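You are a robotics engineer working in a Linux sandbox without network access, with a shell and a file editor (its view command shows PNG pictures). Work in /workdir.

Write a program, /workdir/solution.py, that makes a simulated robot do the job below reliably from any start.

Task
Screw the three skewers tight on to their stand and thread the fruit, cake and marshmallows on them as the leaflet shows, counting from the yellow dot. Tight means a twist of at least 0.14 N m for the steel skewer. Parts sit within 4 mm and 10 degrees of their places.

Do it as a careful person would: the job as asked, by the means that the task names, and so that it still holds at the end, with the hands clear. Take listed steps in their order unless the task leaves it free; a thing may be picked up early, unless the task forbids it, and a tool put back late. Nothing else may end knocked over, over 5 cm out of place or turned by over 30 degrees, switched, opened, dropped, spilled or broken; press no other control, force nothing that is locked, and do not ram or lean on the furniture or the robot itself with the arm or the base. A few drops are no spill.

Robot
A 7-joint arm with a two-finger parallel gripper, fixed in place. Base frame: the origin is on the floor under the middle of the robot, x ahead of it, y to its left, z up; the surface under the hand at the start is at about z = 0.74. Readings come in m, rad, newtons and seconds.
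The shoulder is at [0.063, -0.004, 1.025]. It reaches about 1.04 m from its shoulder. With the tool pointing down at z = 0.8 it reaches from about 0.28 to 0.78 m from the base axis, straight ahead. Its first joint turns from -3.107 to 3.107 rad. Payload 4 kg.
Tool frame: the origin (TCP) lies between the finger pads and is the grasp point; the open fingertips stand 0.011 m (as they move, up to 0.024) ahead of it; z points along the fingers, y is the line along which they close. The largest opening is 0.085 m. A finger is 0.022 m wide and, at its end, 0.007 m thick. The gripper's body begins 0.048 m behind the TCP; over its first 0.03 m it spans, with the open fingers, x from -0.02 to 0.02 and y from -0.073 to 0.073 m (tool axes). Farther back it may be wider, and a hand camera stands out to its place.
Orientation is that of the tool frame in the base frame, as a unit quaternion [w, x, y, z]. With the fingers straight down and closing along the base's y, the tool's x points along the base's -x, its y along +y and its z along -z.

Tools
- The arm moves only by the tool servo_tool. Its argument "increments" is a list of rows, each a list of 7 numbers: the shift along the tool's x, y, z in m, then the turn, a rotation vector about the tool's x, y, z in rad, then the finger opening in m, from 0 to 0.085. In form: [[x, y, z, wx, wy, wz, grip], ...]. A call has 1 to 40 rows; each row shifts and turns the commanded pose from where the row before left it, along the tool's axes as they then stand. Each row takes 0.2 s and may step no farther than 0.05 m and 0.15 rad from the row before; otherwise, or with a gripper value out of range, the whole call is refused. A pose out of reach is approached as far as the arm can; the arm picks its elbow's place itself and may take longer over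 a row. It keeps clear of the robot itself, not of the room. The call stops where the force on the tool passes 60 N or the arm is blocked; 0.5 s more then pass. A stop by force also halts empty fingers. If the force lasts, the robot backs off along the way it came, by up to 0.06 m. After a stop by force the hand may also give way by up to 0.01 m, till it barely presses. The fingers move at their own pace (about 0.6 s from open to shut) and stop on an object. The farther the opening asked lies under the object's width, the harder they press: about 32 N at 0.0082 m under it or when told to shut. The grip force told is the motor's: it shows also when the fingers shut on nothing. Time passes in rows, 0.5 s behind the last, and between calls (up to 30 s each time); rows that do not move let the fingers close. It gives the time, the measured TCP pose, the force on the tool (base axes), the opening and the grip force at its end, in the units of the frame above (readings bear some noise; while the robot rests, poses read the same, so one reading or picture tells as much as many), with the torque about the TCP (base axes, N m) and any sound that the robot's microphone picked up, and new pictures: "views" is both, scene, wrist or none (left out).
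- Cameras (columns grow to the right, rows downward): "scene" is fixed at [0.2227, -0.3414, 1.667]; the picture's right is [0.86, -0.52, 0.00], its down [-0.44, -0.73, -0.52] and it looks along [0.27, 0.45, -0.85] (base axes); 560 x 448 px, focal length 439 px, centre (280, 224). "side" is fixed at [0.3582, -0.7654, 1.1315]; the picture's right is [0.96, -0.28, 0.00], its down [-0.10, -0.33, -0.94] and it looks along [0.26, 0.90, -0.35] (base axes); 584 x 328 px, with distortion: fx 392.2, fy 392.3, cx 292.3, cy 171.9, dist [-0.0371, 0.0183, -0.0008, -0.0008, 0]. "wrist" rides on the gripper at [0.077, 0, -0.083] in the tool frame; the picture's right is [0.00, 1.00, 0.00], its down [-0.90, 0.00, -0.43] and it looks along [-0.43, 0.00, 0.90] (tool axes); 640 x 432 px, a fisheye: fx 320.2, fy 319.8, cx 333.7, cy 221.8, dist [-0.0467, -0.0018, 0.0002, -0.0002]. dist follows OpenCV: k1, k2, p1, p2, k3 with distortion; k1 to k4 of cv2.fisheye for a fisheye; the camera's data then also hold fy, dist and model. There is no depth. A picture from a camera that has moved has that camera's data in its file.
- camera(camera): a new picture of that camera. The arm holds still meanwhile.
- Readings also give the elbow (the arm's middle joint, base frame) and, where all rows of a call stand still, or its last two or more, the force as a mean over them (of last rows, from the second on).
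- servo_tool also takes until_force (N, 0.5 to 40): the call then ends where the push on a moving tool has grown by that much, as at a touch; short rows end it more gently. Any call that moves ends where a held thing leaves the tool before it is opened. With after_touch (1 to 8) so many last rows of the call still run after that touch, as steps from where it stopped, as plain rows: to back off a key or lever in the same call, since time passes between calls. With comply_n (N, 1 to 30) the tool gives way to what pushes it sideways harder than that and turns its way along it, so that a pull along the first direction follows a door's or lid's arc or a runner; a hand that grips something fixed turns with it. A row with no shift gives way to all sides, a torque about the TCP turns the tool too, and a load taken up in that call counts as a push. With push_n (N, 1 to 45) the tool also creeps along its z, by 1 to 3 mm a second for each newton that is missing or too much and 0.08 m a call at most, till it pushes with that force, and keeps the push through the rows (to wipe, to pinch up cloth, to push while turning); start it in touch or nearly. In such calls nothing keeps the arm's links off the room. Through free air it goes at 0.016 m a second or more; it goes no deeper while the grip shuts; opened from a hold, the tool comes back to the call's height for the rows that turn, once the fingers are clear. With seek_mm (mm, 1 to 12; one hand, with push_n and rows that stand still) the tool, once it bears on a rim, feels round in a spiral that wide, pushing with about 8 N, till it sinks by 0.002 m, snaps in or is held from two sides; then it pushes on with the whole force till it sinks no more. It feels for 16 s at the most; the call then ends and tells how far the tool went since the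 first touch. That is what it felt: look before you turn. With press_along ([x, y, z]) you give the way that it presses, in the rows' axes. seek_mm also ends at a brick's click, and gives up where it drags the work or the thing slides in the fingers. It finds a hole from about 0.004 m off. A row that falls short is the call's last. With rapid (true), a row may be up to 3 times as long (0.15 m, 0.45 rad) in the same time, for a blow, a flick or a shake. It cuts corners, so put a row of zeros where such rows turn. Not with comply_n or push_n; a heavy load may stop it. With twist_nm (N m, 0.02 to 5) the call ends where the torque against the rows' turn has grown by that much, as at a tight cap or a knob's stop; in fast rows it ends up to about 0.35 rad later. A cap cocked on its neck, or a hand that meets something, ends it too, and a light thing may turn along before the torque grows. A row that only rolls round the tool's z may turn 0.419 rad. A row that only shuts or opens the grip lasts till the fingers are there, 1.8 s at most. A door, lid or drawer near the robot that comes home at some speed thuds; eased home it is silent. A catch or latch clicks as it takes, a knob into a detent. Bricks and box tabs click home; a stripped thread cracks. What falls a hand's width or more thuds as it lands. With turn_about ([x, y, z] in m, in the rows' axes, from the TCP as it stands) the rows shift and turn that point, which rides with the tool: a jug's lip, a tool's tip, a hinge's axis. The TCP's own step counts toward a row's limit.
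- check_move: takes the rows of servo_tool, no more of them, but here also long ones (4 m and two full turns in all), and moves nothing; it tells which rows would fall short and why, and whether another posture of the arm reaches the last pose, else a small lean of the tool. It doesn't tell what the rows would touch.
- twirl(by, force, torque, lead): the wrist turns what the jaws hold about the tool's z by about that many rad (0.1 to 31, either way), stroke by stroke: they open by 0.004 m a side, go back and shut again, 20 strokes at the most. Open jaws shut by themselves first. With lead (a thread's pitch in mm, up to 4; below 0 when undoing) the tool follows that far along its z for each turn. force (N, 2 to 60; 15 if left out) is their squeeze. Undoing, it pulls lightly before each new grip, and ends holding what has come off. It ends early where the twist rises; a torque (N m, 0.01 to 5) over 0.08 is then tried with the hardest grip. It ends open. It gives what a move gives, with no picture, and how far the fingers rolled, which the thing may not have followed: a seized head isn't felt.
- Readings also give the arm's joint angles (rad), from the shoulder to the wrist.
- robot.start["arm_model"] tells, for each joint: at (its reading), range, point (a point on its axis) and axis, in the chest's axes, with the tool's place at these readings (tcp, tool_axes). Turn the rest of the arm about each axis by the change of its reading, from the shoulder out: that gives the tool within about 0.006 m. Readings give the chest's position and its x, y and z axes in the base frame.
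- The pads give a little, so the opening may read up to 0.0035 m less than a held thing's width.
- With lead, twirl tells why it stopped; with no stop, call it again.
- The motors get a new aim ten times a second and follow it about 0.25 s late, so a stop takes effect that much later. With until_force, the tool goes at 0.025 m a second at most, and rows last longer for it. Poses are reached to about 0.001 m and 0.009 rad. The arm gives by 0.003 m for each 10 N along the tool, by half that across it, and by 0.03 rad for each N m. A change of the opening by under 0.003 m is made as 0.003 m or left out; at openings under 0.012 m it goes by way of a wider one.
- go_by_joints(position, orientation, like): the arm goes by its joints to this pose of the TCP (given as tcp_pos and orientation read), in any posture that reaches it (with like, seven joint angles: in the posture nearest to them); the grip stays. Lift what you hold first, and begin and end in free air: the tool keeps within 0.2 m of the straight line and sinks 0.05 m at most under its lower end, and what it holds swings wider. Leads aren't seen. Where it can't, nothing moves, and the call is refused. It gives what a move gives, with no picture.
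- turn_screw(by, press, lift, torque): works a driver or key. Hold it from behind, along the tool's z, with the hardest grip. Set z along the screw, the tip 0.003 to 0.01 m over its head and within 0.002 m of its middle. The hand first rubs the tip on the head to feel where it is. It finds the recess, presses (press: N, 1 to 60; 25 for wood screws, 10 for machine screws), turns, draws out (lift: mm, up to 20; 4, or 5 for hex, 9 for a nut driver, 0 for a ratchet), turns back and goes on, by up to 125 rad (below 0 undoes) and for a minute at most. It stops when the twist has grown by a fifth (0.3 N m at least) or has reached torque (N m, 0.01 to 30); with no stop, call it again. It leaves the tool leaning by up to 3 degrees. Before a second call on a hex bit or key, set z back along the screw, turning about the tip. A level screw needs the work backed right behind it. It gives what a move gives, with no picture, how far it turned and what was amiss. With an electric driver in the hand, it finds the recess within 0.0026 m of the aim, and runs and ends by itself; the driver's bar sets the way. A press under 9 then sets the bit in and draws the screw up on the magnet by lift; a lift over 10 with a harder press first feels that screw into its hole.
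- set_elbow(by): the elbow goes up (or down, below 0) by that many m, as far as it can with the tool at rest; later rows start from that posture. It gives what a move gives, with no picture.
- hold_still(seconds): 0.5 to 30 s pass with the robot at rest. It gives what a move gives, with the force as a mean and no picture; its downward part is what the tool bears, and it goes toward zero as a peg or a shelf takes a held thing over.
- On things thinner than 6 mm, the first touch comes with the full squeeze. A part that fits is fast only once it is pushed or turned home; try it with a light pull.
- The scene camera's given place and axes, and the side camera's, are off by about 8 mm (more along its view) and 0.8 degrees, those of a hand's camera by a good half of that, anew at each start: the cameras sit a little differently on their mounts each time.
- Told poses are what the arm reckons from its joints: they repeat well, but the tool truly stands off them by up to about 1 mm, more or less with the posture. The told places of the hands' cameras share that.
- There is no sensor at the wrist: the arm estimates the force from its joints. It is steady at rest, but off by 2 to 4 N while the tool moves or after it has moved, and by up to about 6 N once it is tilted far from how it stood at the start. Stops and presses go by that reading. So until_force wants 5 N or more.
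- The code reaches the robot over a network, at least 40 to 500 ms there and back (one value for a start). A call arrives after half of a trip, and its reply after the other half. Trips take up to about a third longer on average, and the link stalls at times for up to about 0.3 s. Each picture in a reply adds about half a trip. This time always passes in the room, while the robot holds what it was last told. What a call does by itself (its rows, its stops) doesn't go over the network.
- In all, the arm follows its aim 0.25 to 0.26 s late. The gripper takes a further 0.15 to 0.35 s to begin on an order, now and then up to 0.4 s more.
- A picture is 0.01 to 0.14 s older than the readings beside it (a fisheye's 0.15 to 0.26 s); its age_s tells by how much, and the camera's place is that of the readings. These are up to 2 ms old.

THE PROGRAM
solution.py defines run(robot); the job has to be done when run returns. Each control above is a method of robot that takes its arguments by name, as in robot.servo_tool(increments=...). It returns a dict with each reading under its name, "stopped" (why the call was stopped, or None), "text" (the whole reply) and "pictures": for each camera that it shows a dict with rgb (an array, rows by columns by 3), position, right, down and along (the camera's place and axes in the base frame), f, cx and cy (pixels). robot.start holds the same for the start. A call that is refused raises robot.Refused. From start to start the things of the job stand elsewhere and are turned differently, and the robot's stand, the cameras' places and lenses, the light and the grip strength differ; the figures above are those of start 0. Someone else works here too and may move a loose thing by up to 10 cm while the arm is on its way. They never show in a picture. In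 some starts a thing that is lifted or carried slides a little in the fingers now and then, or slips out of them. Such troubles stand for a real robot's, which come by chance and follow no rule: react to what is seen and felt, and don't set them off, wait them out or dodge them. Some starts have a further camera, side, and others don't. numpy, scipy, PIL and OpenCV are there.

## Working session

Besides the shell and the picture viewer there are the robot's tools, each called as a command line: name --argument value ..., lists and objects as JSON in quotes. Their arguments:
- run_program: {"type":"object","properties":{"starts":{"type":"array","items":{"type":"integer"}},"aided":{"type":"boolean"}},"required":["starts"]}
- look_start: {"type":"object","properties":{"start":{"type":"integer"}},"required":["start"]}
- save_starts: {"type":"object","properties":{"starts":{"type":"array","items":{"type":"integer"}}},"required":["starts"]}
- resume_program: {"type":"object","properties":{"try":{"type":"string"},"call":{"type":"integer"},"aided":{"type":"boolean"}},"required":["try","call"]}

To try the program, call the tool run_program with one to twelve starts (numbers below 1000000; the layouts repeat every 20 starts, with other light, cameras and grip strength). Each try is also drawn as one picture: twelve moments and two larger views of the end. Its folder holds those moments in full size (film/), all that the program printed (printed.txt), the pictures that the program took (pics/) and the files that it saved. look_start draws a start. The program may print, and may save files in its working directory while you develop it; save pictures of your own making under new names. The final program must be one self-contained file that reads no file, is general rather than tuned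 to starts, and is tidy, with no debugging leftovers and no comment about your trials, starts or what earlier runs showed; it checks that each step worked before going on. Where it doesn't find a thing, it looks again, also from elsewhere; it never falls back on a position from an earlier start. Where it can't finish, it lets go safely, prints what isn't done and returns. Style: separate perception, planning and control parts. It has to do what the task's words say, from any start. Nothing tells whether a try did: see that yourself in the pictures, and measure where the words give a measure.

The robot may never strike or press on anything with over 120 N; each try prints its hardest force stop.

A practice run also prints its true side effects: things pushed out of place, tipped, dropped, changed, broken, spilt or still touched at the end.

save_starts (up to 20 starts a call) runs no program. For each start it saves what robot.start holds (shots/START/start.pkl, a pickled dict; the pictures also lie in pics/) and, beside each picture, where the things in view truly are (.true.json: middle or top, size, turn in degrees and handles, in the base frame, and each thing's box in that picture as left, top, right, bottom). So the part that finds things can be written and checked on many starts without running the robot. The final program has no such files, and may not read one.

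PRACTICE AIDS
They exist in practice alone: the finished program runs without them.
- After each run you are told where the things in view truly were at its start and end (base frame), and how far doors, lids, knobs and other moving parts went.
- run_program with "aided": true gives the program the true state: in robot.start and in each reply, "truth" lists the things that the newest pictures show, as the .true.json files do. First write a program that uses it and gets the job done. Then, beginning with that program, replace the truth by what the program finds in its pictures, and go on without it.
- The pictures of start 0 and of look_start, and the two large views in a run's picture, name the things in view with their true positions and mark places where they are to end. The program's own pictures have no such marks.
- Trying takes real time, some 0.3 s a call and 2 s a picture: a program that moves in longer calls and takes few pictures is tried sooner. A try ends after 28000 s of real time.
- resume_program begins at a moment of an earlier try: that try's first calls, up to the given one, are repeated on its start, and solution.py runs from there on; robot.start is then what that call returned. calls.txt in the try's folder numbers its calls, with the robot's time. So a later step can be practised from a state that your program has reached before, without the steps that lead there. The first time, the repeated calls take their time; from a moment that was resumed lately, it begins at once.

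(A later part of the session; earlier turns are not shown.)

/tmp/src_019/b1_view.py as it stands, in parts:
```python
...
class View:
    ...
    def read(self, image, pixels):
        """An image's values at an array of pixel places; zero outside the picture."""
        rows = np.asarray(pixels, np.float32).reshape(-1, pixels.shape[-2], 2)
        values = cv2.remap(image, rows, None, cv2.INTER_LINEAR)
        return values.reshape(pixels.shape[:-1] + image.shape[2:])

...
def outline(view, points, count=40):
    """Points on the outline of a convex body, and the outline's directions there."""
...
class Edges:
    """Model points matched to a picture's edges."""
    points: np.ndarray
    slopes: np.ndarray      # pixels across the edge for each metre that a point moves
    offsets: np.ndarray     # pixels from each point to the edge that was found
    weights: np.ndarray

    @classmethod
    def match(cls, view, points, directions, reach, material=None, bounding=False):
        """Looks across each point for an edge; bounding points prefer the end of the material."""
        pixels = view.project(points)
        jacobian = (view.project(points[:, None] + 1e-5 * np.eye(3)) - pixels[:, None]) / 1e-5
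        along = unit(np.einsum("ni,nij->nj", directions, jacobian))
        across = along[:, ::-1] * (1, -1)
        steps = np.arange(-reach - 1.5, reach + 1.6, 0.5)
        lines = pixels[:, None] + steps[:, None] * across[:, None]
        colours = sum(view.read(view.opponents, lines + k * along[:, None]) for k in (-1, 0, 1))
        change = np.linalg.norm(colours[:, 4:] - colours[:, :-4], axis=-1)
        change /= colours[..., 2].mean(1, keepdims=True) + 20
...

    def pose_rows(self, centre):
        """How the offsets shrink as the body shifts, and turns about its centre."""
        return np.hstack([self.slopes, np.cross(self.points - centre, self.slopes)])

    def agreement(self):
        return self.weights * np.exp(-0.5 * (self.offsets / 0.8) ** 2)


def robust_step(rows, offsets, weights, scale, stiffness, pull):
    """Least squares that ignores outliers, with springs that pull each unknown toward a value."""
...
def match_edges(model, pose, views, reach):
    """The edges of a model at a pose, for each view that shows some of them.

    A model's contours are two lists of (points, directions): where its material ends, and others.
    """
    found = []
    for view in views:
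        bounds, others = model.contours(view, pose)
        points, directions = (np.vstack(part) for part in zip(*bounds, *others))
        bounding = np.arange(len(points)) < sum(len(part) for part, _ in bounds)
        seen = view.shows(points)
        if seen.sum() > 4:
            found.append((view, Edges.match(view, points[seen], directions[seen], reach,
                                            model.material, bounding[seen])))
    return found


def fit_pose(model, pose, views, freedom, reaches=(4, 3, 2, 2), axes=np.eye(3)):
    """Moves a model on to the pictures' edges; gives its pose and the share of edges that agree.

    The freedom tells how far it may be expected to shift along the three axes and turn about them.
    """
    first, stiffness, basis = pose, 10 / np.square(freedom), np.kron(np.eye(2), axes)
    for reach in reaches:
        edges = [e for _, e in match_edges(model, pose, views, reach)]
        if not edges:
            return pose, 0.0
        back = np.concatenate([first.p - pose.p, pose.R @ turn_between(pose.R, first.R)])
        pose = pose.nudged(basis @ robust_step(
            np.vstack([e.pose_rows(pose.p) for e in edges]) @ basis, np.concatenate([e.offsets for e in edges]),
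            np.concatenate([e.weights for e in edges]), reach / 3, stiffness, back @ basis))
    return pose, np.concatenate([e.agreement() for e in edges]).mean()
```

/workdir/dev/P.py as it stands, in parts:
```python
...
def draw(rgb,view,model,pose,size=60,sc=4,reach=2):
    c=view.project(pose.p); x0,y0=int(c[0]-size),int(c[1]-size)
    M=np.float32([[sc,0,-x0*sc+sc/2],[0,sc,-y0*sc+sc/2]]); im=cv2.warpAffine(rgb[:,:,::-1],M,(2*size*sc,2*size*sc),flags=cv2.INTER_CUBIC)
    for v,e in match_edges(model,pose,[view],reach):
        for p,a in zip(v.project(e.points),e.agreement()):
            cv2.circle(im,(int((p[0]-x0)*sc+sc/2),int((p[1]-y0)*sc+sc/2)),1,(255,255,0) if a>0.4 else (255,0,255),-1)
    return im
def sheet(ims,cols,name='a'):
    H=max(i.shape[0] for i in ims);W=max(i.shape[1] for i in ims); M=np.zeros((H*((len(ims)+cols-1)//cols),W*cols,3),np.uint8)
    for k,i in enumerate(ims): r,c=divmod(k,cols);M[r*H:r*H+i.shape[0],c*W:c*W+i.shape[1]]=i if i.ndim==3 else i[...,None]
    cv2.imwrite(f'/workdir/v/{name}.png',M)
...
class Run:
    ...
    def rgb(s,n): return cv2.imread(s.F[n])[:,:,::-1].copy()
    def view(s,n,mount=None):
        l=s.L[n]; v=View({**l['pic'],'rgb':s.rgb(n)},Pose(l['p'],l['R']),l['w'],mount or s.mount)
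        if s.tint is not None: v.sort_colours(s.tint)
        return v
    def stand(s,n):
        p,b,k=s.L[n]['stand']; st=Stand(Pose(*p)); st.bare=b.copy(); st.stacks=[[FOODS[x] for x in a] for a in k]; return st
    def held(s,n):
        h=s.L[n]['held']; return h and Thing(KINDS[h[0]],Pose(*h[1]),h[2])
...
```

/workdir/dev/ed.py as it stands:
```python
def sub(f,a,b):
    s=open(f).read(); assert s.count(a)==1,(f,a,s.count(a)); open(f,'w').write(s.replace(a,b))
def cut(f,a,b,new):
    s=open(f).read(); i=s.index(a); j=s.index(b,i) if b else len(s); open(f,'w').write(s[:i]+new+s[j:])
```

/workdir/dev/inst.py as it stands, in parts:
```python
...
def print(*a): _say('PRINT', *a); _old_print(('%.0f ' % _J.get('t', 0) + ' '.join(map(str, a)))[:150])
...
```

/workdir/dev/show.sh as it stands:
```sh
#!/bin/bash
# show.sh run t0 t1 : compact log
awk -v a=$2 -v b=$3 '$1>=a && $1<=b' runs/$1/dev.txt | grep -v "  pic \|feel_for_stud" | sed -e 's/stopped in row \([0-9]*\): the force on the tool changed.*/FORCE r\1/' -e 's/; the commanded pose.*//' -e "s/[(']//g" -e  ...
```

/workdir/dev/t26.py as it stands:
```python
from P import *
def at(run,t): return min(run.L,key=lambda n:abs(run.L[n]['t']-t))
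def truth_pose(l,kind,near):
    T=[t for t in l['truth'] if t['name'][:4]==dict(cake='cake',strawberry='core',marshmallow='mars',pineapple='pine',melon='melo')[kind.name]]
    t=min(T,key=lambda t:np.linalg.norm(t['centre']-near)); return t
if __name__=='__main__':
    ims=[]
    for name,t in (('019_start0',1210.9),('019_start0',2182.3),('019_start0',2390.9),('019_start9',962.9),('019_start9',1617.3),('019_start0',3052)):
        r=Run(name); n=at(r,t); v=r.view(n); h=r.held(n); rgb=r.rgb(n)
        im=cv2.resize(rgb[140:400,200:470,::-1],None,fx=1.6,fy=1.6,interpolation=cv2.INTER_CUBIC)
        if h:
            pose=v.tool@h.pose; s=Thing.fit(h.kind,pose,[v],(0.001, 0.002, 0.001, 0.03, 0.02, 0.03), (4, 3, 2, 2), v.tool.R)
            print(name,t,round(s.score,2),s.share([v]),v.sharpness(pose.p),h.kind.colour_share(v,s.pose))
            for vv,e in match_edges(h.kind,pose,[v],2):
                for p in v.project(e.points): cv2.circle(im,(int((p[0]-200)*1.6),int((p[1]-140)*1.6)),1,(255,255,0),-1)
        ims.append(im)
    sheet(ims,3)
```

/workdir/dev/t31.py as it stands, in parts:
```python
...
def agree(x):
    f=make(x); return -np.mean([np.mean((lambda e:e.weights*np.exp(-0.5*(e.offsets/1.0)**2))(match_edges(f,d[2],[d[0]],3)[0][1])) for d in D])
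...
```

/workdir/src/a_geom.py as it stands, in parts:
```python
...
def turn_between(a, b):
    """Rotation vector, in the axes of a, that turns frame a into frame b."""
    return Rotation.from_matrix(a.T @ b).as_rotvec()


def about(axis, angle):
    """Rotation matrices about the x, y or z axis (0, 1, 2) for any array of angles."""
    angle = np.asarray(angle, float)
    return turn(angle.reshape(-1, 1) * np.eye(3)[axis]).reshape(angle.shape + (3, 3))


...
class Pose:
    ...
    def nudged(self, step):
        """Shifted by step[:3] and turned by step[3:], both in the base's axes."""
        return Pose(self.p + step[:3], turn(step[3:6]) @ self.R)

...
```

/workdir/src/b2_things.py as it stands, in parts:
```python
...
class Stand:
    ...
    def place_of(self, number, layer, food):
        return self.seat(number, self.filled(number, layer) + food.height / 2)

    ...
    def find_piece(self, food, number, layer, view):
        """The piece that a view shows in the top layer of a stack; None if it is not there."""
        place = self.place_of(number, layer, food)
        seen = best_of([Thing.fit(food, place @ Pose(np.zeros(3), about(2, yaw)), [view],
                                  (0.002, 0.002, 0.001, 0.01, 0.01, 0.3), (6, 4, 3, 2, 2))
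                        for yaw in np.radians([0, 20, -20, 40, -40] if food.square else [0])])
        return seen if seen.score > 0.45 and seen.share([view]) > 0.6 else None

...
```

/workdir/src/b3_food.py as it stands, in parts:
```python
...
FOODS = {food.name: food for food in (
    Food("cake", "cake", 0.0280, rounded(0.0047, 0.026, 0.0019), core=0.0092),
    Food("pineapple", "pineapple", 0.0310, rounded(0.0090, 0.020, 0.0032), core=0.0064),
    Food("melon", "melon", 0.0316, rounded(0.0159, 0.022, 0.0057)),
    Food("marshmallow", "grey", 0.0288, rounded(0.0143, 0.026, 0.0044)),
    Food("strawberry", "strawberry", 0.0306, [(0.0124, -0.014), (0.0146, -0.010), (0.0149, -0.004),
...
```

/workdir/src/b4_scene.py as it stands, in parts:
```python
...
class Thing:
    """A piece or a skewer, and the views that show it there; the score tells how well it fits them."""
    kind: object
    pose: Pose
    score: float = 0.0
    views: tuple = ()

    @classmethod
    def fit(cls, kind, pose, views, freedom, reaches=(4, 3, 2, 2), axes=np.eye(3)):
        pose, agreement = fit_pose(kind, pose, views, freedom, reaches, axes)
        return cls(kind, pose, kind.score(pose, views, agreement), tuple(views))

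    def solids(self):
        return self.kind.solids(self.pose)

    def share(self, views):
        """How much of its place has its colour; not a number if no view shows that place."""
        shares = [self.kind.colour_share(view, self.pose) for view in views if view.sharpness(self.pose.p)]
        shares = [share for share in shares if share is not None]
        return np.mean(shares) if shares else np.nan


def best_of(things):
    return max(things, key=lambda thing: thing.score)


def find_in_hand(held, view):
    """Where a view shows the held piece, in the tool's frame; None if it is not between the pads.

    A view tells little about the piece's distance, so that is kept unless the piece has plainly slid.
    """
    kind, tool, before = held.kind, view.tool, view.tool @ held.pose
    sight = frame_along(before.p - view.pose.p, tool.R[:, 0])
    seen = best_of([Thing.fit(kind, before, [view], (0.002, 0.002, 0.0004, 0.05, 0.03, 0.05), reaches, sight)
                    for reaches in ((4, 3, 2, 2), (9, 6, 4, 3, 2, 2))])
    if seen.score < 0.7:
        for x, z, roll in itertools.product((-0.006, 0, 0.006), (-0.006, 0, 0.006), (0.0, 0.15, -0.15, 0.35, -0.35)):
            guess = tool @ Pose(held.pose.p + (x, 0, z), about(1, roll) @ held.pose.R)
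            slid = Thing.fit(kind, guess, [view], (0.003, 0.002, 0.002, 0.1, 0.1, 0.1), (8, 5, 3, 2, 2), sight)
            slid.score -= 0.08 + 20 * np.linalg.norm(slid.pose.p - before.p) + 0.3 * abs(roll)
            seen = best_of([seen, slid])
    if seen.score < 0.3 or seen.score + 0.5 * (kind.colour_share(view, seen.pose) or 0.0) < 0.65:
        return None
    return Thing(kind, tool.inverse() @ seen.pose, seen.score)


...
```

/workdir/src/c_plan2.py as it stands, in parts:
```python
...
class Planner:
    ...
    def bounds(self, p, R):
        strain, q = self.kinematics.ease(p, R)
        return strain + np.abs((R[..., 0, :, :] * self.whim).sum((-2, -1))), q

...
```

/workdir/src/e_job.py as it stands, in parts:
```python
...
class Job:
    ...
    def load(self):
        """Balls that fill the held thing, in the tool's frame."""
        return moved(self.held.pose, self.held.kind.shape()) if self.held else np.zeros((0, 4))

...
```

```bash
cd /workdir; cat > dev/yaws.py <<'E'
import pickle,sys,numpy as np
# time course of the true yaw of each square piece once it is on the stand
for name in sys.argv[1:]:
    L=pickle.load(open(f'/workdir/runs/{name}/log.pkl','rb')); H={}
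    for l in L:
        if not l['stand']: continue
        (p,R),b,st=l['stand']; sy=np.degrees(np.arctan2(R[1,0],R[0,0]))
        for t in l['truth'] or []:
            if t['name'][:4] in('cake','pine'):
                q=(np.array(t['centre'])-p)@R; k=round(1-q[1]/0.08)
                if abs(q[0])<0.004 and abs(q[1]-0.08*(1-k))<0.004 and 0<=k<3 and 0.04<q[2]<0.155:
                    kind='cake' if t['name'][:4]=='cake' else 'pineapple'
                    if kind in st[k]:
                        y=round((t['yaw']-sy+45)%90-45); h=H.setdefault((k+1,kind),[])
                        if not h or abs(h[-1][1]-y)>=2: h.append((int(l['t']),y,len(st[k])))
    print(name); [print('  ',k,h) for k,h in sorted(H.items())]
E
python3 dev/yaws.py 025_start20 025_start4 025_start6 025_start10; grep -h "pinch" runs/025_start*/dev.txt | awk '{print $3,$5,$6*1000,$7,$9}' | sort | awk '{printf "%s>%s %.1f F%s/%s | ", $1,$2,$3,$4,$5} NR%6==0{print ""}'; echo; grep -h wrench runs/025*/dev.txt | awk '{printf "%s ",$3}'
```

```text
025_start20
   (1, 'cake') [(952, 2, 1)]
   (1, 'pineapple') [(1514, 1, 4)]
   (2, 'cake') [(1260, 0, 2)]
   (2, 'pineapple') [(1027, -10, 1)]
   (3, 'cake') [(1464, -2, 3)]
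   (3, 'pineapple') [(1803, 2, 5)]
025_start4
   (1, 'cake') [(1115, -1, 1)]
   (1, 'pineapple') [(2536, 0, 4)]
   (2, 'cake') [(1727, 3, 2), (1766, -4, 2), (2200, -7, 2)]
   (2, 'pineapple') [(1172, -1, 1), (1212, 11, 1)]
   (3, 'cake') [(2474, -2, 3), (2669, 0, 3)]
   (3, 'pineapple') [(2932, 2, 5)]
025_start6
   (1, 'cake') [(902, 0, 1)]
   (1, 'pineapple') [(1536, 0, 4)]
   (2, 'cake') [(1157, 0, 2)]
   (2, 'pineapple') [(976, -1, 1)]
   (3, 'cake') [(1477, -1, 3)]
   (3, 'pineapple') [(1810, -2, 5)]
025_start10
   (1, 'cake') [(1646, 4, 1)]
   (1, 'pineapple') [(2403, 0, 4)]
   (2, 'cake') [(1958, 1, 2), (2227, 3, 2)]
   (2, 'pineapple') [(1714, 0, 1)]
   (3, 'cake') [(2328, -2, 3)]
   (3, 'pineapple') [(2754, -2, 5)]
28.0>27.1 27.1 F1.0/1.0 | 28.0>27.1 27.1 F1.4/1.5 | 28.0>27.1 27.7 F1.7/2.1 | 28.0>27.5 27.6 F0.8/1.1 | 28.0>27.5 27.6 F0.8/1.2 | 28.0>27.5 27.6 F1.6/1.6 | 
28.0>27.5 27.9 F0.9/1.3 | 28.0>27.5 27.9 F1.4/1.5 | 28.0>27.5 27.9 F1.5/1.5 | 28.0>27.5 27.9 F1.7/1.7 | 28.0>27.5 27.9 F1.8/1.8 | 28.0>27.5 28.1 F0.5/1.0 | 
28.0>27.5 28.1 F0.9/1.6 | 28.0>27.5 28.1 F1.0/1.7 | 28.8>26.1 26.0 F0.8/0.8 | 28.8>27.4 27.6 F1.0/1.0 | 28.8>27.9 27.9 F0.7/0.7 | 28.8>27.9 28.1 F1.5/1.5 | 
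28.8>27.9 28.5 F0.7/1.0 | 28.8>27.9 28.5 F0.7/1.2 | 28.8>27.9 28.5 F1.0/1.0 | 28.8>28.3 28.3 F0.6/0.7 | 28.8>28.3 28.3 F1.2/1.2 | 28.8>28.3 28.5 F1.6/1.6 | 
28.8>28.3 28.5 F1.7/1.7 | 28.8>28.3 28.8 F0.8/0.8 | 30.6>28.3 28.3 F0.7/1.2 | 30.6>28.8 29.1 F1.3/1.7 | 30.6>28.8 29.3 F1.4/1.6 | 30.6>29.2 29.5 F0.4/1.3 | 
30.6>29.6 29.6 F0.6/0.7 | 30.6>29.6 30.0 F1.3/1.3 | 30.6>29.6 30.0 F1.5/1.5 | 30.6>29.6 30.4 F1.5/17.4 | 30.6>30.1 30.1 F0.7/1.3 | 30.6>30.1 30.4 F1.1/1.3 | 
30.6>30.1 30.4 F1.8/1.8 | 30.6>30.1 30.7 F0.7/0.7 | 31.0>30.1 30.4 F1.1/1.2 | 31.0>30.1 30.4 F1.8/1.8 | 31.0>30.1 30.7 F1.3/1.8 | 31.0>30.1 30.7 F1.5/1.9 | 
31.0>30.1 30.7 F1.6/2.4 | 31.0>30.1 30.7 F2.2/2.2 | 31.0>30.1 30.7 F2.4/2.4 | 31.0>30.5 30.7 F0.4/0.8 | 31.0>30.5 30.7 F0.5/1.2 | 31.0>30.5 30.7 F1.0/1.0 | 
31.0>30.5 30.7 F1.4/1.4 | 31.0>30.5 30.8 F0.8/0.8 | 31.0>30.5 30.8 F0.9/1.0 | 31.6>30.2 30.4 F0.4/0.8 | 31.6>30.2 30.4 F1.4/1.4 | 31.6>30.2 30.7 F2.3/2.3 | 
31.6>30.7 30.7 F0.7/0.8 | 31.6>30.7 30.7 F0.7/1.1 | 31.6>30.7 30.8 F0.3/1.1 | 31.6>31.1 31.2 F1.0/1.0 | 31.6>31.1 31.3 F1.3/1.6 | 31.6>31.1 31.5 F0.7/0.7 | 
31.6>31.1 31.5 F0.9/0.9 | 31.6>31.1 31.6 F0.6/0.7 | 31.6>31.1 31.6 F1.0/1.2 | 31.6>31.1 31.6 F1.1/1.1 | 
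0.206 0.587 0.412 0.305 0.266 0.463 0.343 0.375 0.276 0.304 0.368 0.232 0.285 0.414 0.384 0.44 0.334 0.4 0.441 0.491 0.223 0.475 0.418 0.377 
```

```bash
cd /workdir; dev/show.sh 025_start20 975 1030 200; echo; dev/show.sh 025_start4 1150 1250 200; grep -B6 -A3 "17.4" runs/025*/dev.txt | grep -B6 -A3 "pinch.*17.4" | cut -c20-200
```

```text
 975.0 hand pineapple d,[0.9,-0.1,0.8],[-0.3,-0.2,-0.2],0.35,[err,[2.0,-0.8,-0.7],yaw,180.0,tilt,90)],tilt 90) f 0.0 0.3s
 982.7 pinch 31.0 -> 30.1 0.0304 1.1 peak 1.2
 986.0 hand pineapple d,[0.5,-0.1,0.5],[-1.2,-1.7,-0.1],0.35,[err,[1.3,-1.2,-0.6],yaw,178.0,tilt,90)],tilt 92) f 1.1 0.2s
 986.0 plan delivery az1 lean52 roll-1 cost 1.2 op44 at [0.574,0.149,0.804] 0.0s
 996.8 hand pineapple d,[0.2,0.3,0.2],[-0.2,0.0,0.2],0.83,[err,[1.8,-0.7,1.1],yaw,-99.0,tilt,178)],tilt 0) f 1.5 0.0s
 996.8 stand d [-0.0,0.2] 0.0 0.85
 996.8 plan delivery az1 lean52 roll-1 cost 1.2 op44 at [0.573,0.149,0.804] 0.0s
 1000.8 hand pineapple d,[-0.2,0.2,-0.2],[-0.2,-0.0,0.3],0.88,[err,[1.5,-0.6,2.1],yaw,-99.0,tilt,178)],tilt 0) f 0.7 0.0s
 1003.5 hand pineapple d,[0.0,0.1,0.0],[-0.3,0.1,0.2],0.85,[err,[2.0,-0.9,1.1],yaw,-99.0,tilt,178)],tilt 0) f 1.4 0.0s
 1008.6 feel left 1.3 [0.5746,0.1484,0.8336]
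 1009.7 hand pineapple d,[-0.5,0.2,-0.4],[-0.1,0.0,0.2],0.56,[err,[1.7,-0.7,1.8],yaw,-100.0,tilt,179)],tilt 0) f 0.8 0.2s
 1025.8 next pineapple 0.87,1.0,[-0.4,0.7,30.0],[-0.0,0.0,-3.5],[err,[2.1,-0.0,0.1],yaw,-100.0,tilt,180)])
 1025.8 STEP square the pineapple on skewer 2
 1027.9 next pineapple 0.86,1.0,[-0.6,0.6,30.0],[0.0,0.0,-2.5],[err,[2.0,-0.1,0.1],yaw,-100.0,tilt,180)])
 1027.9 STEP thread the melon on skewer 3
 1027.9 plan grasp az38 lean54 roll5 cost 1.7 op47 at [0.483,-0.136,0.771] 3.1s

 1152.4 hand pineapple d,[-0.2,0.1,-0.2],[-0.1,-0.2,-0.2],1.11,[err,[-0.5,0.2,0.9],yaw,91.0,tilt,2)],tilt 1) f 1.0 0.0s
 1157.6 feel left 1.5 [0.6248,0.1513,0.8338]
 1158.8 hand pineapple d,[-0.8,0.2,-0.7],[0.0,-0.2,-0.1],0.49,[],tilt 1) f 0.1 0.2s
 1169.7 next pineapple 0.82,1.0,[-0.6,0.6,30.0],[-0.0,0.0,-15.8],[err,[-0.3,0.8,-0.0],yaw,89.0,tilt,0)])
 1169.7 STEP square the pineapple on skewer 2
 1172.3 next pineapple 0.82,1.0,[-0.5,0.7,30.0],[-0.0,0.0,-14.2],[err,[-0.2,0.9,-0.0],yaw,89.0,tilt,0)])
 1174.1 plan at_top_piece az0 lean55 roll0 cost 0.3 op46 at [0.623,0.151,0.802] 0.0s
 1180.5 stand d [-0.6,-0.3] 0.3 0.7
 1180.5 plan at_top_piece az0 lean55 roll0 cost 0.3 op46 at [0.622,0.151,0.802] 0.0s
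 1187.0 feel left 1.7 [0.6241,0.1535,0.8018]
 1194.5 pinch 31.0 -> 30.1 0.0304 1.8 peak 1.8
 1212.9 next pineapple 0.83,1.0,[-0.0,0.7,30.0],[-0.0,0.0,2.1],[err,[0.7,0.6,0.0],yaw,101.0,tilt,0)])
 1212.9 STEP thread the melon on skewer 3
 1212.9 plan grasp az-23 lean50 roll-0 cost 0.8 op47 at [0.719,-0.297,0.767] 3.1s
 1227.6 refine melon True [0.727,-0.301,0.751] tilt 0 [err,[0.3,0.9,0.3],yaw,-131.0,tilt,0)] 0.2s
 1227.6 plan grasp az-23 lean50 roll-0 cost 0.6 op47 at [0.719,-0.298,0.767] 3.1s
 1242.6 hand melon d,[2.8,0.4,-4.6],[-0.2,-2.1,-0.1],0.83,[err,[-1.5,1.2,6.0],yaw,-131.0,tilt,0)],tilt 2) f 0.2 0.3s
 1242.6 PRINT thread the melon on skewer 3: the melon is not between the fingers
v.txt- 1578.2     plan grasp az38 lean20 roll-0 cost 1.1 op46 at [0.459, 0.329, 0.769] 0.5s
v.txt- 1586.7   pic 900 hover<pick<fetch<thread
v.txt- 1586.7     refine strawberry True [0.463, 0.332, 0.754] tilt 0 [('err', [1.6, 0.9, 0.2], 'yaw', 178.0, 'tilt', 0)] 0.0s
v.txt- 1586.7     plan grasp az38 lean20 roll-0 cost 0.9 op46 at [0.459, 0.329, 0.769] 0.2s
v.txt- 1594.3   pic 905 pick<fetch<thread
v.txt- 1594.3     hand strawberry ('d', [0.1, 1.0, 0.1], [-0.2, -0.0, 0.0], 0.84, [('err', [2.4, 0.5, 1.0], 'yaw', 178.0, 'tilt', 0)], 'tilt 0') f 0.1 0.0s
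v.txt: 1605.0     pinch 30.6 -> 29.6 0.0304 1.5 peak 17.4
v.txt- 1608.2   pic 917 see_held<pick<fetch<thread
v.txt- 1608.2     hand strawberry ('d', [0.5, 1.0, 0.5], [-0.2, -0.2, -0.0], 0.97, [('err', [2.7, 0.6, 0.5], 'yaw', 178.0, 'tilt', 0)], 'tilt 0') f 1.2 0.0s
v.txt- 1608.2     plan delivery az8 lean20 roll-0 cost 0.2 op44 at [0.583, 0.071, 0.881] 0.0s
```

```bash
cd /workdir; cat > dev/t34.py <<'E'
from t26 import *
ims=[]
for name,t in (('025_start4',1169.7),('025_start4',1212.9),('025_start20',1025.8),('025_start6',976)):
    r=Run(name); n=at(r,t); v=r.view(n); st=r.stand(n); k=FOODS['pineapple']; s=st.find_piece(k,1,0,v)
    ims.append(draw(r.rgb(n),v,k,s.pose,size=36,sc=5))
for name,t in (('025_start20',975),('025_start20',986),('025_start20',996.8),('025_start4',1242.6)):
    r=Run(name); n=at(r,t); v=r.view(n); h=r.held(n); k=FOODS['pineapple' if '20' in name else 'melon']
    pose=v.tool@h.pose if h else min((Pose(*p) for kk,p in r.L[n]['things'] if kk==k.name),key=lambda p:np.linalg.norm(p.p-v.tool.p))
    ims.append(draw(r.rgb(n),v,k,pose,size=60,sc=3))
sheet(ims,4)
E
cd dev; python3 t34.py
```

```text
(no output)
```

View /workdir/v/a.png

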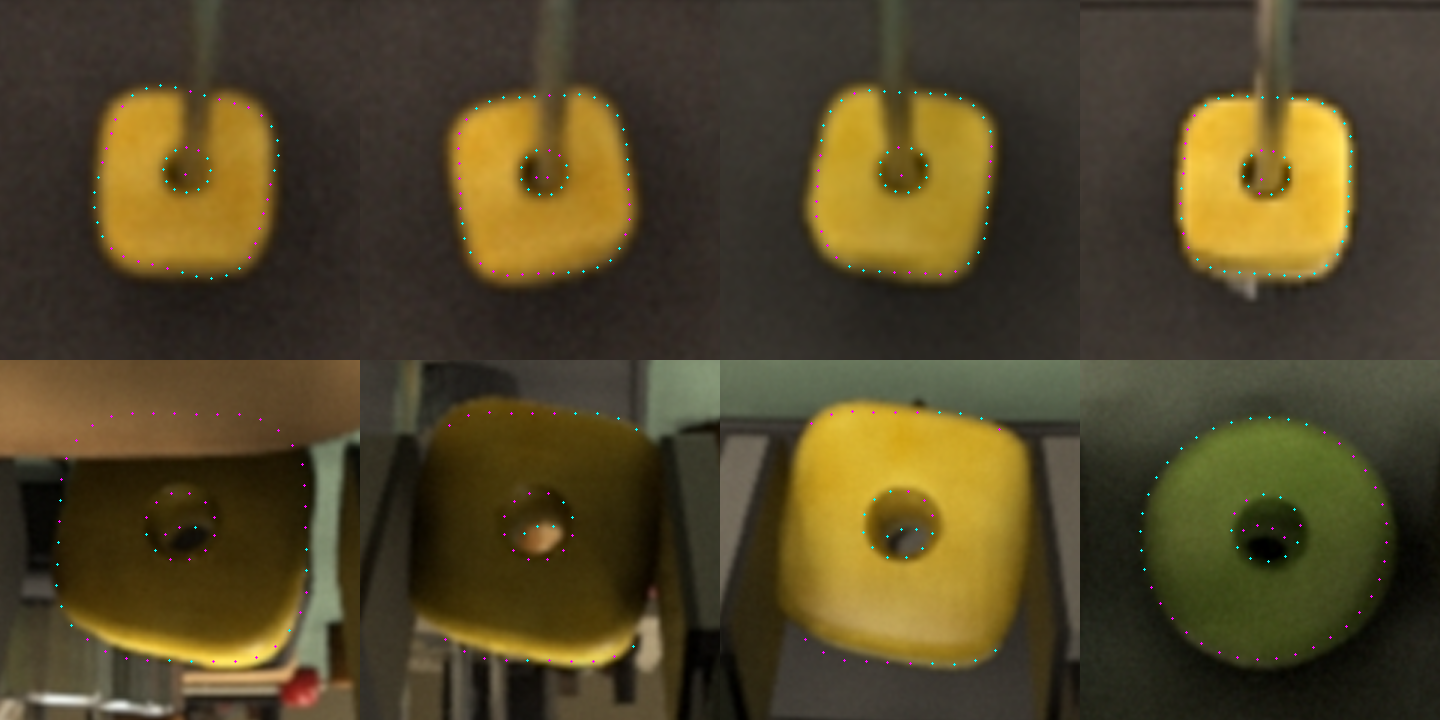

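```bash
cd /workdir; cat > dev/t35.py <<'E'
from t26 import *
import sys,collections
# yaw of squares (in hand over the stand, and on the stand) and in-hand positions against the truth
def yaw_err(pose,t):
    e=np.degrees(np.arctan2(pose.R[1,0],pose.R[0,0]))-t['yaw']; return (e+45)%90-45
for name in sys.argv[1:]:
    r=Run(name); E=collections.defaultdict(list); bad=[]
    for n,l in r.L.items():
        if l['by'][:2]==['inspect','has_arrived']:
            k=FOODS[l['errand'][0]]; num=l['errand'][1]; st=r.stand(n); v=r.view(n); s=st.find_piece(k,num,len(st.stacks[num]),v)
            try: t=truth_pose(l,k,st.place_of(num,None,k).p); there=np.linalg.norm(t['centre']-st.place_of(num,None,k).p)<0.006
            except ValueError: there=False
            if (s is not None)!=there: bad.append(('insp',l['t'],k.name,there))
            elif s and k.square: E['on '+k.name].append(round(yaw_err(s.pose,t),1))
            if s: E['score'].append(s.score)
        elif l['by'][:1] in(['see_held'],['lower']) and l['held'] and l['held'][0]!='skewer':
            h=r.held(n); v=r.view(n); s=find_in_hand(h,v)
            try: t=truth_pose(l,h.kind,(v.tool@h.pose).p)
            except ValueError: continue
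            if np.linalg.norm((v.tool@h.pose).p-t['centre'])>0.012: continue
            if s is None: bad.append(('hand',l['t'],h.kind.name)); continue
            E['pos'].append(((v.tool@s.pose).p-t['centre'])*1000); E['hscore'].append(s.score)
            if h.kind.square and min(t['tilt'],180-t['tilt'])<8: E['in '+h.kind.name].append(round(yaw_err(v.tool@s.pose,t)))
    P=np.array(E.pop('pos')); P-=np.median(P,0)
    print(name,'pos sd',P.std(0).round(2),'max',np.abs(P).max(0).round(1),'min scores',round(min(E.pop('score')),2),np.sort(E.pop('hscore'))[:3].round(2),bad)
    for k,e in sorted(E.items()): print('   ',k,' '.join(map(str,e)))
E
cat > dev/par.sh <<'E'
#!/bin/bash
# par.sh script args... : halves the arguments over two processes
cd /workdir/dev; s=$1; shift; n=$(( ($#+1)/2 )); export OMP_NUM_THREADS=1 OPENBLAS_NUM_THREADS=1
python3 $s "${@:1:$n}" > /tmp/o1 2>&1 & python3 $s "${@:$((n+1))}" > /tmp/o2 2>&1; wait; cat /tmp/o1 /tmp/o2
E
chmod +x dev/par.sh; python3 - <<'E'
exec(open('dev/ed.py').read())
f='src/b1_view.py'
sub(f,'''    weights: np.ndarray

    @classmethod
    def match(cls, view, points, directions, reach, material=None, bounding=False):
''','''    weights: np.ndarray
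    outlining: np.ndarray = None    # marks the points of the body's outline

    @classmethod
    def match(cls, view, points, directions, reach, material, bounding):
''')
sub(f,'''    A model's contours are two lists of (points, directions): where its material ends, and others.
''','''    A model's contours are two lists of (points, directions): where its material ends, with its
    outline first, and others.
''')
sub(f,'''            found.append((view, Edges.match(view, points[seen], directions[seen], reach,
                                            model.material, bounding[seen])))
''','''            edges = Edges.match(view, points[seen], directions[seen], reach, model.material, bounding[seen])
            edges.outlining = np.flatnonzero(seen) < (len(bounds[0][0]) if bounds else 0)
            found.append((view, edges))
''')
cut(f,'def fit_pose',None,'''def fit_pose(model, pose, views, freedom, reaches=(4, 3, 2, 2), axes=np.eye(3)):
    """Moves a model on to the pictures' edges; gives its pose and the share of edges that agree.

    The freedom tells how far it may be expected to shift along the three axes and turn about them.
    One more unknown is the pixel or so by which blur and glare swell its outline.
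    """
    first, stiffness, basis = pose, 10 / np.square([*freedom, 1.5]), np.kron(np.eye(2), axes)
    for reach in reaches:
        found = [edges for _, edges in match_edges(model, pose, views, reach)]
        if not found:
            return pose, 0.0
        edges = Edges.joined(found)
        back = np.concatenate([first.p - pose.p, pose.R @ turn_between(pose.R, first.R)])
        step = robust_step(np.column_stack([edges.pose_rows(pose.p) @ basis, edges.outlining]), edges.offsets,
                           edges.weights, reach / 3, stiffness, np.append(back @ basis, 0.0))
        pose = pose.nudged(basis @ step[:6])
    edges.offsets -= np.clip(step[6], -1, 1) * edges.outlining
    return pose, edges.agreement().mean()


''')
sub(f,'''    def pose_rows(self''','''    @classmethod
    def joined(cls, parts):
        return cls(*(np.concatenate(columns) for columns in zip(*(vars(part).values() for part in parts))))

    def pose_rows(self''')
f='src/b4_scene.py'
sub(f,'''    seen = best_of([Thing.fit(kind, before, [view], (0.002, 0.002, 0.0004, 0.05, 0.03, 0.05), reaches, sight)
                    for reaches in ((4, 3, 2, 2), (9, 6, 4, 3, 2, 2))])
''','''    seen = best_of([Thing.fit(kind, before @ Pose(np.zeros(3), about(2, yaw)), [view],
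                              (0.002, 0.002, 0.0004, 0.05, 0.03, 0.2), reaches, sight)
                    for yaw in ((0.0, 0.15, -0.15) if kind.square else (0.0,))
                    for reaches in ((4, 3, 2, 2), (9, 6, 4, 3, 2, 2))])
''')
E
dev/par.sh t35.py 025_start20 025_start4 025_start6 025_start10
```

```text
025_start20 pos sd [0.59 0.64 0.76] max [2.5 1.9 2.7] min scores 0.85 [0.5  0.58 0.63] [('insp', 1212.7, 'cake', False)]
    in cake 0 -1 0 0 1 0 1 -1 -1 -2 -1 0 0 1 0
    in pineapple 0 0 0 0 0 0 0 -1 0 1 0 1 0
    on cake -0.3 0.6
    on pineapple -2.2 -0.1 0.1
025_start4 pos sd [0.44 0.43 0.74] max [1.7 1.3 2.9] min scores 0.8 [0.51 0.74 0.79] []
    in cake 0 0 0 0 -1 -1 0 2 -1 -1 -3 -3 -2 -1 1
    in pineapple 1 0 0 -1 0 0 1 1 0 -1 0 1 1
    on cake -0.2 -0.2 1.0
    on pineapple -0.2 -0.2 -0.5
025_start6 pos sd [0.55 0.4  1.19] max [2.1 1.4 7.4] min scores 0.9 [0.32 0.32 0.41] []
    in cake 0 1 0 1 0 -1 0 0 -1 0 0 0 0 0 0
    in pineapple -1 -1 -1 -1 -3 -3 0 0 3 0 -1 0 0 1
    on cake -0.8 -1.4 0.2
    on pineapple 0.7 1.0 1.6
025_start10 pos sd [0.47 0.46 1.18] max [1.7 1.3 5.4] min scores 0.87 [0.43 0.49 0.57] []
    in cake 0 0 -1 -1 -2 -1 -1 -1 0 -2 0 1 1 0
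    in pineapple 0 4 0 1 0 -1 0 0 -1 0 0 0 0
    on cake -1.1 0.9 0.7
    on pineapple 0.3 1.0 0.1
```

```bash
cd /workdir; dev/show.sh 025_start20 1190 1215 170;  dev/show.sh 025_start20 615 631 330; echo; dev/show.sh 025_start4 85 110; echo; dev/show.sh 025_start4 1795 1900; echo; dev/show.sh 025_start4 2250 2400 | grep -v "plan"
```

```text
 1190.9 hand cake d,[0.2,-0.4,0.1],[-0.3,0.2,-0.2],1.06,[err,[2.1,0.1,-0.1],yaw,90.0,tilt,0)],tilt 0) f 1.4 0.0s
 1190.9 stand d [0.1,1.3] -0.0 0.76
 1190.9 plan delivery az0 lean30 roll-0 cost 0.8 op42 at [0.581,0.15,0.827] 0.0s
 1195.3 hand cake d,[-0.1,-0.1,-0.1],[-0.4,0.0,0.0],1.03,[err,[1.6,0.4,0.3],yaw,90.0,tilt,0)],tilt 0) f 1.4 0.0s
 1196.9 feel left 1.0 [0.5812,0.1501,0.9358]
 1198.0 hand cake d,[0.1,0.2,0.1],[-0.2,0.0,0.1],1.07,[err,[2.0,0.3,-0.4],yaw,90.0,tilt,0)],tilt 0) f 1.9 0.0s
 1203.2 hand cake d,[0.0,0.1,-0.0],[-0.0,0.1,0.0],0.56,[err,[2.1,0.0,0.3],yaw,91.0,tilt,0)],tilt 1) f 1.3 0.4s
 1212.7 next cake 0.86,0.95,[-0.9,0.1,53.0],[-0.0,0.0,-1.1],[])
 1212.7 STEP square the cake on skewer 2
 1215.0 next cake 0.96,0.95,[-0.4,-0.1,53.0],[-0.0,0.0,-0.0],[])
 1215.0 STEP thread the marshmallow on skewer 3
 1215.0 plan grasp az30 lean40 roll-0 cost 1.3 op44 at [0.757,0.422,0.768] 3.3s
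 623.9 plan delivery az-30 lean70 roll0 cost 0.3 op19 at [0.573,0.079,0.805] 0.0s
 623.9 REFUSED go_by_joints it found no way there; nothing moved from [1.01,1.09,-0.01,0.76,0.09,1.72,0.19] [0.371,0.449,0.849] {position: [0.102,0.39,1.401],orientation: [-0.201,0.685,0.682,0.161],like: [1.266,0.061,-0.067,0.712,-0.174,1.87,0.142]}
 626.7 REFUSED go_by_joints it found no way there; nothing moved from [1.12,0.58,-0.08,0.73,-0.02,1.8,0.16] [0.262,0.505,1.149] {position: [0.102,0.39,1.401],orientation: [-0.201,0.685,0.682,0.161],like: [1.266,0.061,-0.067,0.712,-0.174,1.87,0.142]}
 628.2 REFUSED go_by_joints it found no way there; nothing moved from [1.16,0.33,-0.14,0.71,-0.06,1.84,0.13] [0.183,0.467,1.287] {position: [0.102,0.39,1.401],orientation: [-0.201,0.685,0.682,0.161],like: [1.266,0.061,-0.067,0.712,-0.174,1.87,0.142]}
 629.5 REFUSED go_by_joints it found no way there; nothing moved from [1.17,0.19,-0.18,0.72,-0.1,1.85,0.12] [0.141,0.434,1.347] {position: [0.102,0.39,1.401],orientation: [-0.201,0.685,0.682,0.161],like: [1.266,0.061,-0.067,0.712,-0.174,1.87,0.142]}
 629.5 PRINT set skewer 3 on its stud: go_by_joints was refused: it found no way there; nothing moved

 93.1 refine skewer True [0.724,-0.002,0.756] tilt 95 [err,[0.4,1.1,-0.5],yaw,87.0,tilt,95)] 0.0s
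 93.1 plan grasp az67 lean26 roll7 cost 0.7 op20 at [0.724,0.044,0.77] 0.2s
 102.0 feel left 1.0 [0.725,0.0443,0.7699]
 105.5 call 53 servo_tool pick<fetch [0.7143,0.0444,0.8324] [-0.8,1.3,-2.2] stopped in row 7: the held thing left the tool
 107.9 PRINT set skewer 1 on its stud: the skewer is not in the hand

 1795.1 hand marshmallow d,[-0.1,-0.2,-0.1],[-0.2,-0.5,-0.3],1.02,[err,[0.8,1.0,-0.6],yaw,-45.0,tilt,0)],tilt 1) f 0.8 0.0s
 1795.1 plan delivery az-8 lean51 roll-0 cost 0.4 op42 at [0.625,0.072,0.827] 0.0s
 1807.6 hand marshmallow d,[-1.1,0.0,-0.9],[0.3,-0.1,0.3],0.97,[err,[-0.3,-0.1,-0.0],yaw,-105.0,tilt,1)],tilt 0) f 0.6 0.0s
 1807.6 stand d [-0.1,0.0] 0.0 0.76
 1807.6 plan delivery az-8 lean51 roll0 cost 0.4 op42 at [0.627,0.072,0.827] 0.0s
 1813.6 hand marshmallow d,[0.4,-0.3,0.4],[-0.1,0.3,-0.1],0.88,[err,[-0.2,0.1,0.0],yaw,-105.0,tilt,1)],tilt 0) f 0.8 0.0s
 1816.8 hand marshmallow d,[-0.3,-0.4,-0.2],[-0.0,-0.3,-0.1],0.8,[err,[-0.5,0.8,3.1],yaw,-105.0,tilt,6)],tilt 0) f 0.3 0.0s
 1822.4 hand marshmallow d,[-6.2,0.1,-0.3],[0.6,-2.3,0.7],0.43,[err,[-4.3,2.7,26.6],yaw,-123.0,tilt,0)],tilt 3) f 0.1 0.3s
 1822.4 PRINT thread the marshmallow on skewer 3: the skewers tip missed the hole
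 1827.2 hand marshmallow NONE f 0.1 0.3s
 1865.8 stand d [-0.1,0.1] 0.0 0.69
 1865.8 stand d [-0.0,0.0] 0.0 0.69
 1871.8 next marshmallow 0.96,1.0,[0.3,0.1,55.0],[-0.0,-0.0,0.6],[err,[0.2,1.3,-0.1],yaw,-123.0,tilt,0)])
 1871.8 scene {} 2 boards 2.8s
 1871.8 STEP thread the marshmallow on skewer 1
 1871.8 plan grasp az-53 lean30 roll0 cost 1.3 op44 at [0.754,0.172,0.769] 3.1s
 1885.1 refine marshmallow True [0.758,0.166,0.753] tilt 0 [err,[-0.1,1.1,0.2],yaw,87.0,tilt,0)] 0.1s
 1885.1 plan grasp az-53 lean30 roll0 cost 1.1 op44 at [0.754,0.171,0.769] 1.7s
 1893.6 feel left 1.0 [0.7537,0.1716,0.7682]
 1895.1 hand marshmallow d,[0.1,0.6,-0.0],[0.7,0.5,0.5],0.76,[err,[-0.6,0.7,0.5],yaw,87.0,tilt,0)],tilt 1) f 0.0 0.0s
 1899.3 pinch 28.8 -> 28.3 0.0283 1.2 peak 1.2

 2263.8 hand cake d,[-0.5,-0.1,-0.4],[0.4,0.2,-0.6],1.06,[err,[0.0,-0.3,1.3],yaw,94.0,tilt,180)],tilt 1) f 1.1 0.0s
 2263.8 stand d [0.0,0.0] 0.0 0.0
 2263.8 PRINT thread the cake on skewer 3: the stand is no longer where it was seen
 2267.1 hand cake d,[-0.3,-0.2,-0.2],[0.3,0.2,-0.4],0.99,[err,[-0.3,-0.9,1.0],yaw,94.0,tilt,180)],tilt 1) f 0.5 0.0s
 2308.6 stand d [0.4,0.1] 0.1 0.64
 2308.6 stand d [0.0,0.0] 0.0 0.64
 2308.6 scene {cake: 0,1)} 2 boards 1.9s
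 2326.2 hand cake d,[-0.0,0.1,-0.0],[0.1,0.2,0.1],1.11,[err,[0.0,-0.9,-0.0],yaw,93.0,tilt,179)],tilt 0) f 0.9 0.0s
 2326.2 stand d [0.0,0.0] 0.0 0.0
 2326.2 PRINT thread the cake on skewer 3: the stand is no longer where it was seen
 2329.4 hand cake d,[0.2,-0.1,0.2],[0.1,0.3,-0.2],1.05,[err,[0.5,-0.3,0.9],yaw,93.0,tilt,179)],tilt 0) f 0.6 0.0s
 2375.4 stand d [0.0,-0.1] -0.0 0.68
 2375.4 stand d [0.0,-0.0] -0.0 0.68
 2375.4 scene {cake: 0,1)} 2 boards 2.4s
 2399.4 refine cake True [0.468,0.179,0.754] tilt 90 [err,[0.9,0.3,-0.2],yaw,111.0,tilt,90)] 0.1s
```

```bash
cd /workdir; dev/show.sh 025_start10 0 1400 130 | grep -v "stand d\|twirl\|wrench\|feel left\|at_knob\|scene"; echo; dev/show.sh 025_start10 2000 2110
```

```text
 0.0 STEP find the stand and the parts
 94.1 calibrate [2.9,2.6,-3.3] [-0.4,0.0,-0.0] 0.69 stand [0.5851,-0.1999,0.74] 0.0
 94.1 STEP set skewer 1 on its stud
 94.1 plan grasp az-144 lean25 roll0 cost 1.2 op20 at [0.45,-0.266,0.769] 0.2s
 111.7 refine skewer True [0.488,-0.237,0.756] tilt 95 [] 0.0s
 111.7 plan grasp az-144 lean25 roll0 cost 0.7 op20 at [0.451,-0.265,0.769] 0.2s
 126.0 plan delivery az30 lean70 roll-0 cost 0.4 op19 at [0.571,-0.128,0.805] 0.0s
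 140.8 plan delivery az30 lean70 roll-0 cost 0.4 op19 at [0.572,-0.129,0.805] 0.0s
 193.9 STEP screw skewer 1 down
 304.1 STEP tighten skewer 1
 384.5 STEP set skewer 2 on its stud
 384.5 plan grasp az-56 lean15 roll0 cost 4.9 op20 at [0.414,-0.531,0.77] 0.2s
 402.5 refine skewer True [0.389,-0.494,0.756] tilt 95 [] 0.0s
 402.5 plan grasp az-56 lean15 roll0 cost 4.2 op20 at [0.414,-0.53,0.77] 0.1s
 416.6 plan delivery az15 lean80 roll-0 cost 0.3 op19 at [0.567,-0.205,0.802] 0.0s
 435.6 plan delivery az15 lean80 roll-0 cost 0.3 op19 at [0.567,-0.205,0.802] 0.0s
 489.4 STEP screw skewer 2 down
 595.7 STEP tighten skewer 2
 671.8 STEP set skewer 3 on its stud
 671.8 plan grasp az-36 lean55 roll0 cost 7.9 op20 at [0.783,-0.656,0.765] 0.8s
 683.7 refine skewer True [0.827,-0.688,0.756] tilt 91 [err,[12.6,-9.7,-0.4],yaw,143.0,tilt,90)] 0.0s
 683.7 plan grasp az-37 lean51 roll0 cost 7.4 op20 at [0.768,-0.643,0.767] 0.2s
 687.6 refine skewer True [0.827,-0.688,0.755] tilt 91 [err,[12.3,-9.4,-0.9],yaw,143.0,tilt,90)] 0.0s
 687.6 plan grasp az-37 lean51 roll0 cost 7.3 op20 at [0.768,-0.643,0.766] 0.2s
 705.3 plan delivery az-105 lean40 roll-0 cost 0.6 op19 at [0.582,-0.292,0.834] 0.0s
 713.7 plan delivery az-105 lean40 roll-0 cost 0.6 op19 at [0.582,-0.29,0.834] 0.0s
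 885.2 PRINT set skewer 3 on its stud: the knob does not sink over the stud
 942.1 plan delivery az-105 lean40 roll-0 cost 0.6 op19 at [0.582,-0.291,0.834] 0.0s
 955.3 plan delivery az-105 lean40 roll-0 cost 0.6 op19 at [0.582,-0.29,0.834] 0.0s
 1125.8 PRINT set skewer 3 on its stud: the knob does not sink over the stud
 1181.4 plan put_down az45 lean55 roll-0 cost 2.5 op17 at [0.59,0.32,0.764] 0.3s
 1208.8 plan grasp az-135 lean35 roll0 cost 2.3 op20 at [0.608,0.338,0.769] 0.2s
 1219.1 refine skewer True [0.654,0.377,0.756] tilt 95 [err,[18.2,18.1,-0.5],yaw,-65.0,tilt,95)] 0.0s
 1219.1 plan grasp az-136 lean35 roll0 cost 2.5 op20 at [0.618,0.343,0.768] 0.2s
 1226.8 call 656 servo_tool pick<fetch [0.6174,0.3431,0.7905] [-0.1,0.0,1.9] FORCE r14
 1228.4 call 657 servo_tool pick<fetch [0.6176,0.3432,0.7905] [-0.4,-0.4,2.2] FORCE r3
 1228.4 PRINT set skewer 3 on its stud: the fingers met something on their way to the skewer
 1275.2 plan grasp az-157 lean26 roll7 cost 3.1 op20 at [0.602,0.323,0.77] 0.2s
 1290.4 refine skewer True [0.635,0.357,0.756] tilt 95 [err,[-0.2,-0.6,-0.5],yaw,-66.0,tilt,95)] 0.0s
 1290.4 plan grasp az-157 lean26 roll7 cost 2.8 op20 at [0.602,0.324,0.77] 0.2s
 1304.0 plan delivery az8 lean70 roll-0 cost 0.3 op19 at [0.568,-0.282,0.805] 0.0s
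 1317.9 plan delivery az8 lean70 roll-0 cost 0.3 op19 at [0.568,-0.283,0.805] 0.0s
 1368.6 STEP screw skewer 3 down

 2002.0 hand marshmallow d,[-0.1,0.4,-0.0],[0.1,-0.0,0.2],0.95,[err,[-0.6,-0.7,-0.1],yaw,161.0,tilt,1)],tilt 0) f 1.0 0.0s
 2002.0 plan delivery az-15 lean50 roll0 cost 0.4 op42 at [0.576,-0.276,0.827] 0.0s
 2011.3 hand marshmallow d,[-0.2,0.1,-0.2],[-0.0,-0.1,-0.0],0.83,[err,[-0.2,0.3,-0.1],yaw,131.0,tilt,1)],tilt 0) f 0.7 0.0s
 2011.3 stand d [-0.5,-0.5] 0.0 0.86
 2011.3 plan delivery az-15 lean50 roll0 cost 0.4 op42 at [0.576,-0.277,0.828] 0.0s
 2017.9 hand marshmallow d,[0.6,-0.2,0.5],[-0.0,0.3,-0.0],0.9,[err,[0.3,0.5,0.1],yaw,131.0,tilt,1)],tilt 0) f 1.2 0.0s
 2022.0 hand marshmallow d,[0.1,0.5,0.1],[0.2,0.0,0.1],0.95,[err,[0.2,-0.1,0.4],yaw,131.0,tilt,1)],tilt 0) f 1.3 0.0s
 2028.4 hand marshmallow d,[-4.9,0.3,-4.8],[0.2,0.6,0.1],0.31,[],tilt 1) f 0.1 0.2s
 2028.4 PRINT thread the marshmallow on skewer 3: the skewers tip missed the hole
 2033.4 hand marshmallow NONE f 0.1 0.3s
 2077.5 stand d [0.4,-0.4] 0.0 0.73
 2077.5 stand d [0.0,-0.0] 0.0 0.73
 2084.4 next marshmallow 1.04,1.0,[0.4,1.0,55.0],[0.0,-0.0,-0.8],[err,[0.9,0.9,0.1],yaw,146.0,tilt,0)])
 2084.4 scene {} 2 boards 1.9s
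 2084.4 STEP thread the marshmallow on skewer 1
 2084.4 plan grasp az0 lean30 roll-0 cost 1.1 op44 at [0.724,0.106,0.771] 2.5s
 2101.0 refine marshmallow True [0.731,0.106,0.753] tilt 0 [err,[-0.3,-0.4,0.2],yaw,51.0,tilt,0)] 0.1s
 2101.0 plan grasp az0 lean30 roll-0 cost 0.8 op44 at [0.724,0.106,0.771] 2.2s
```

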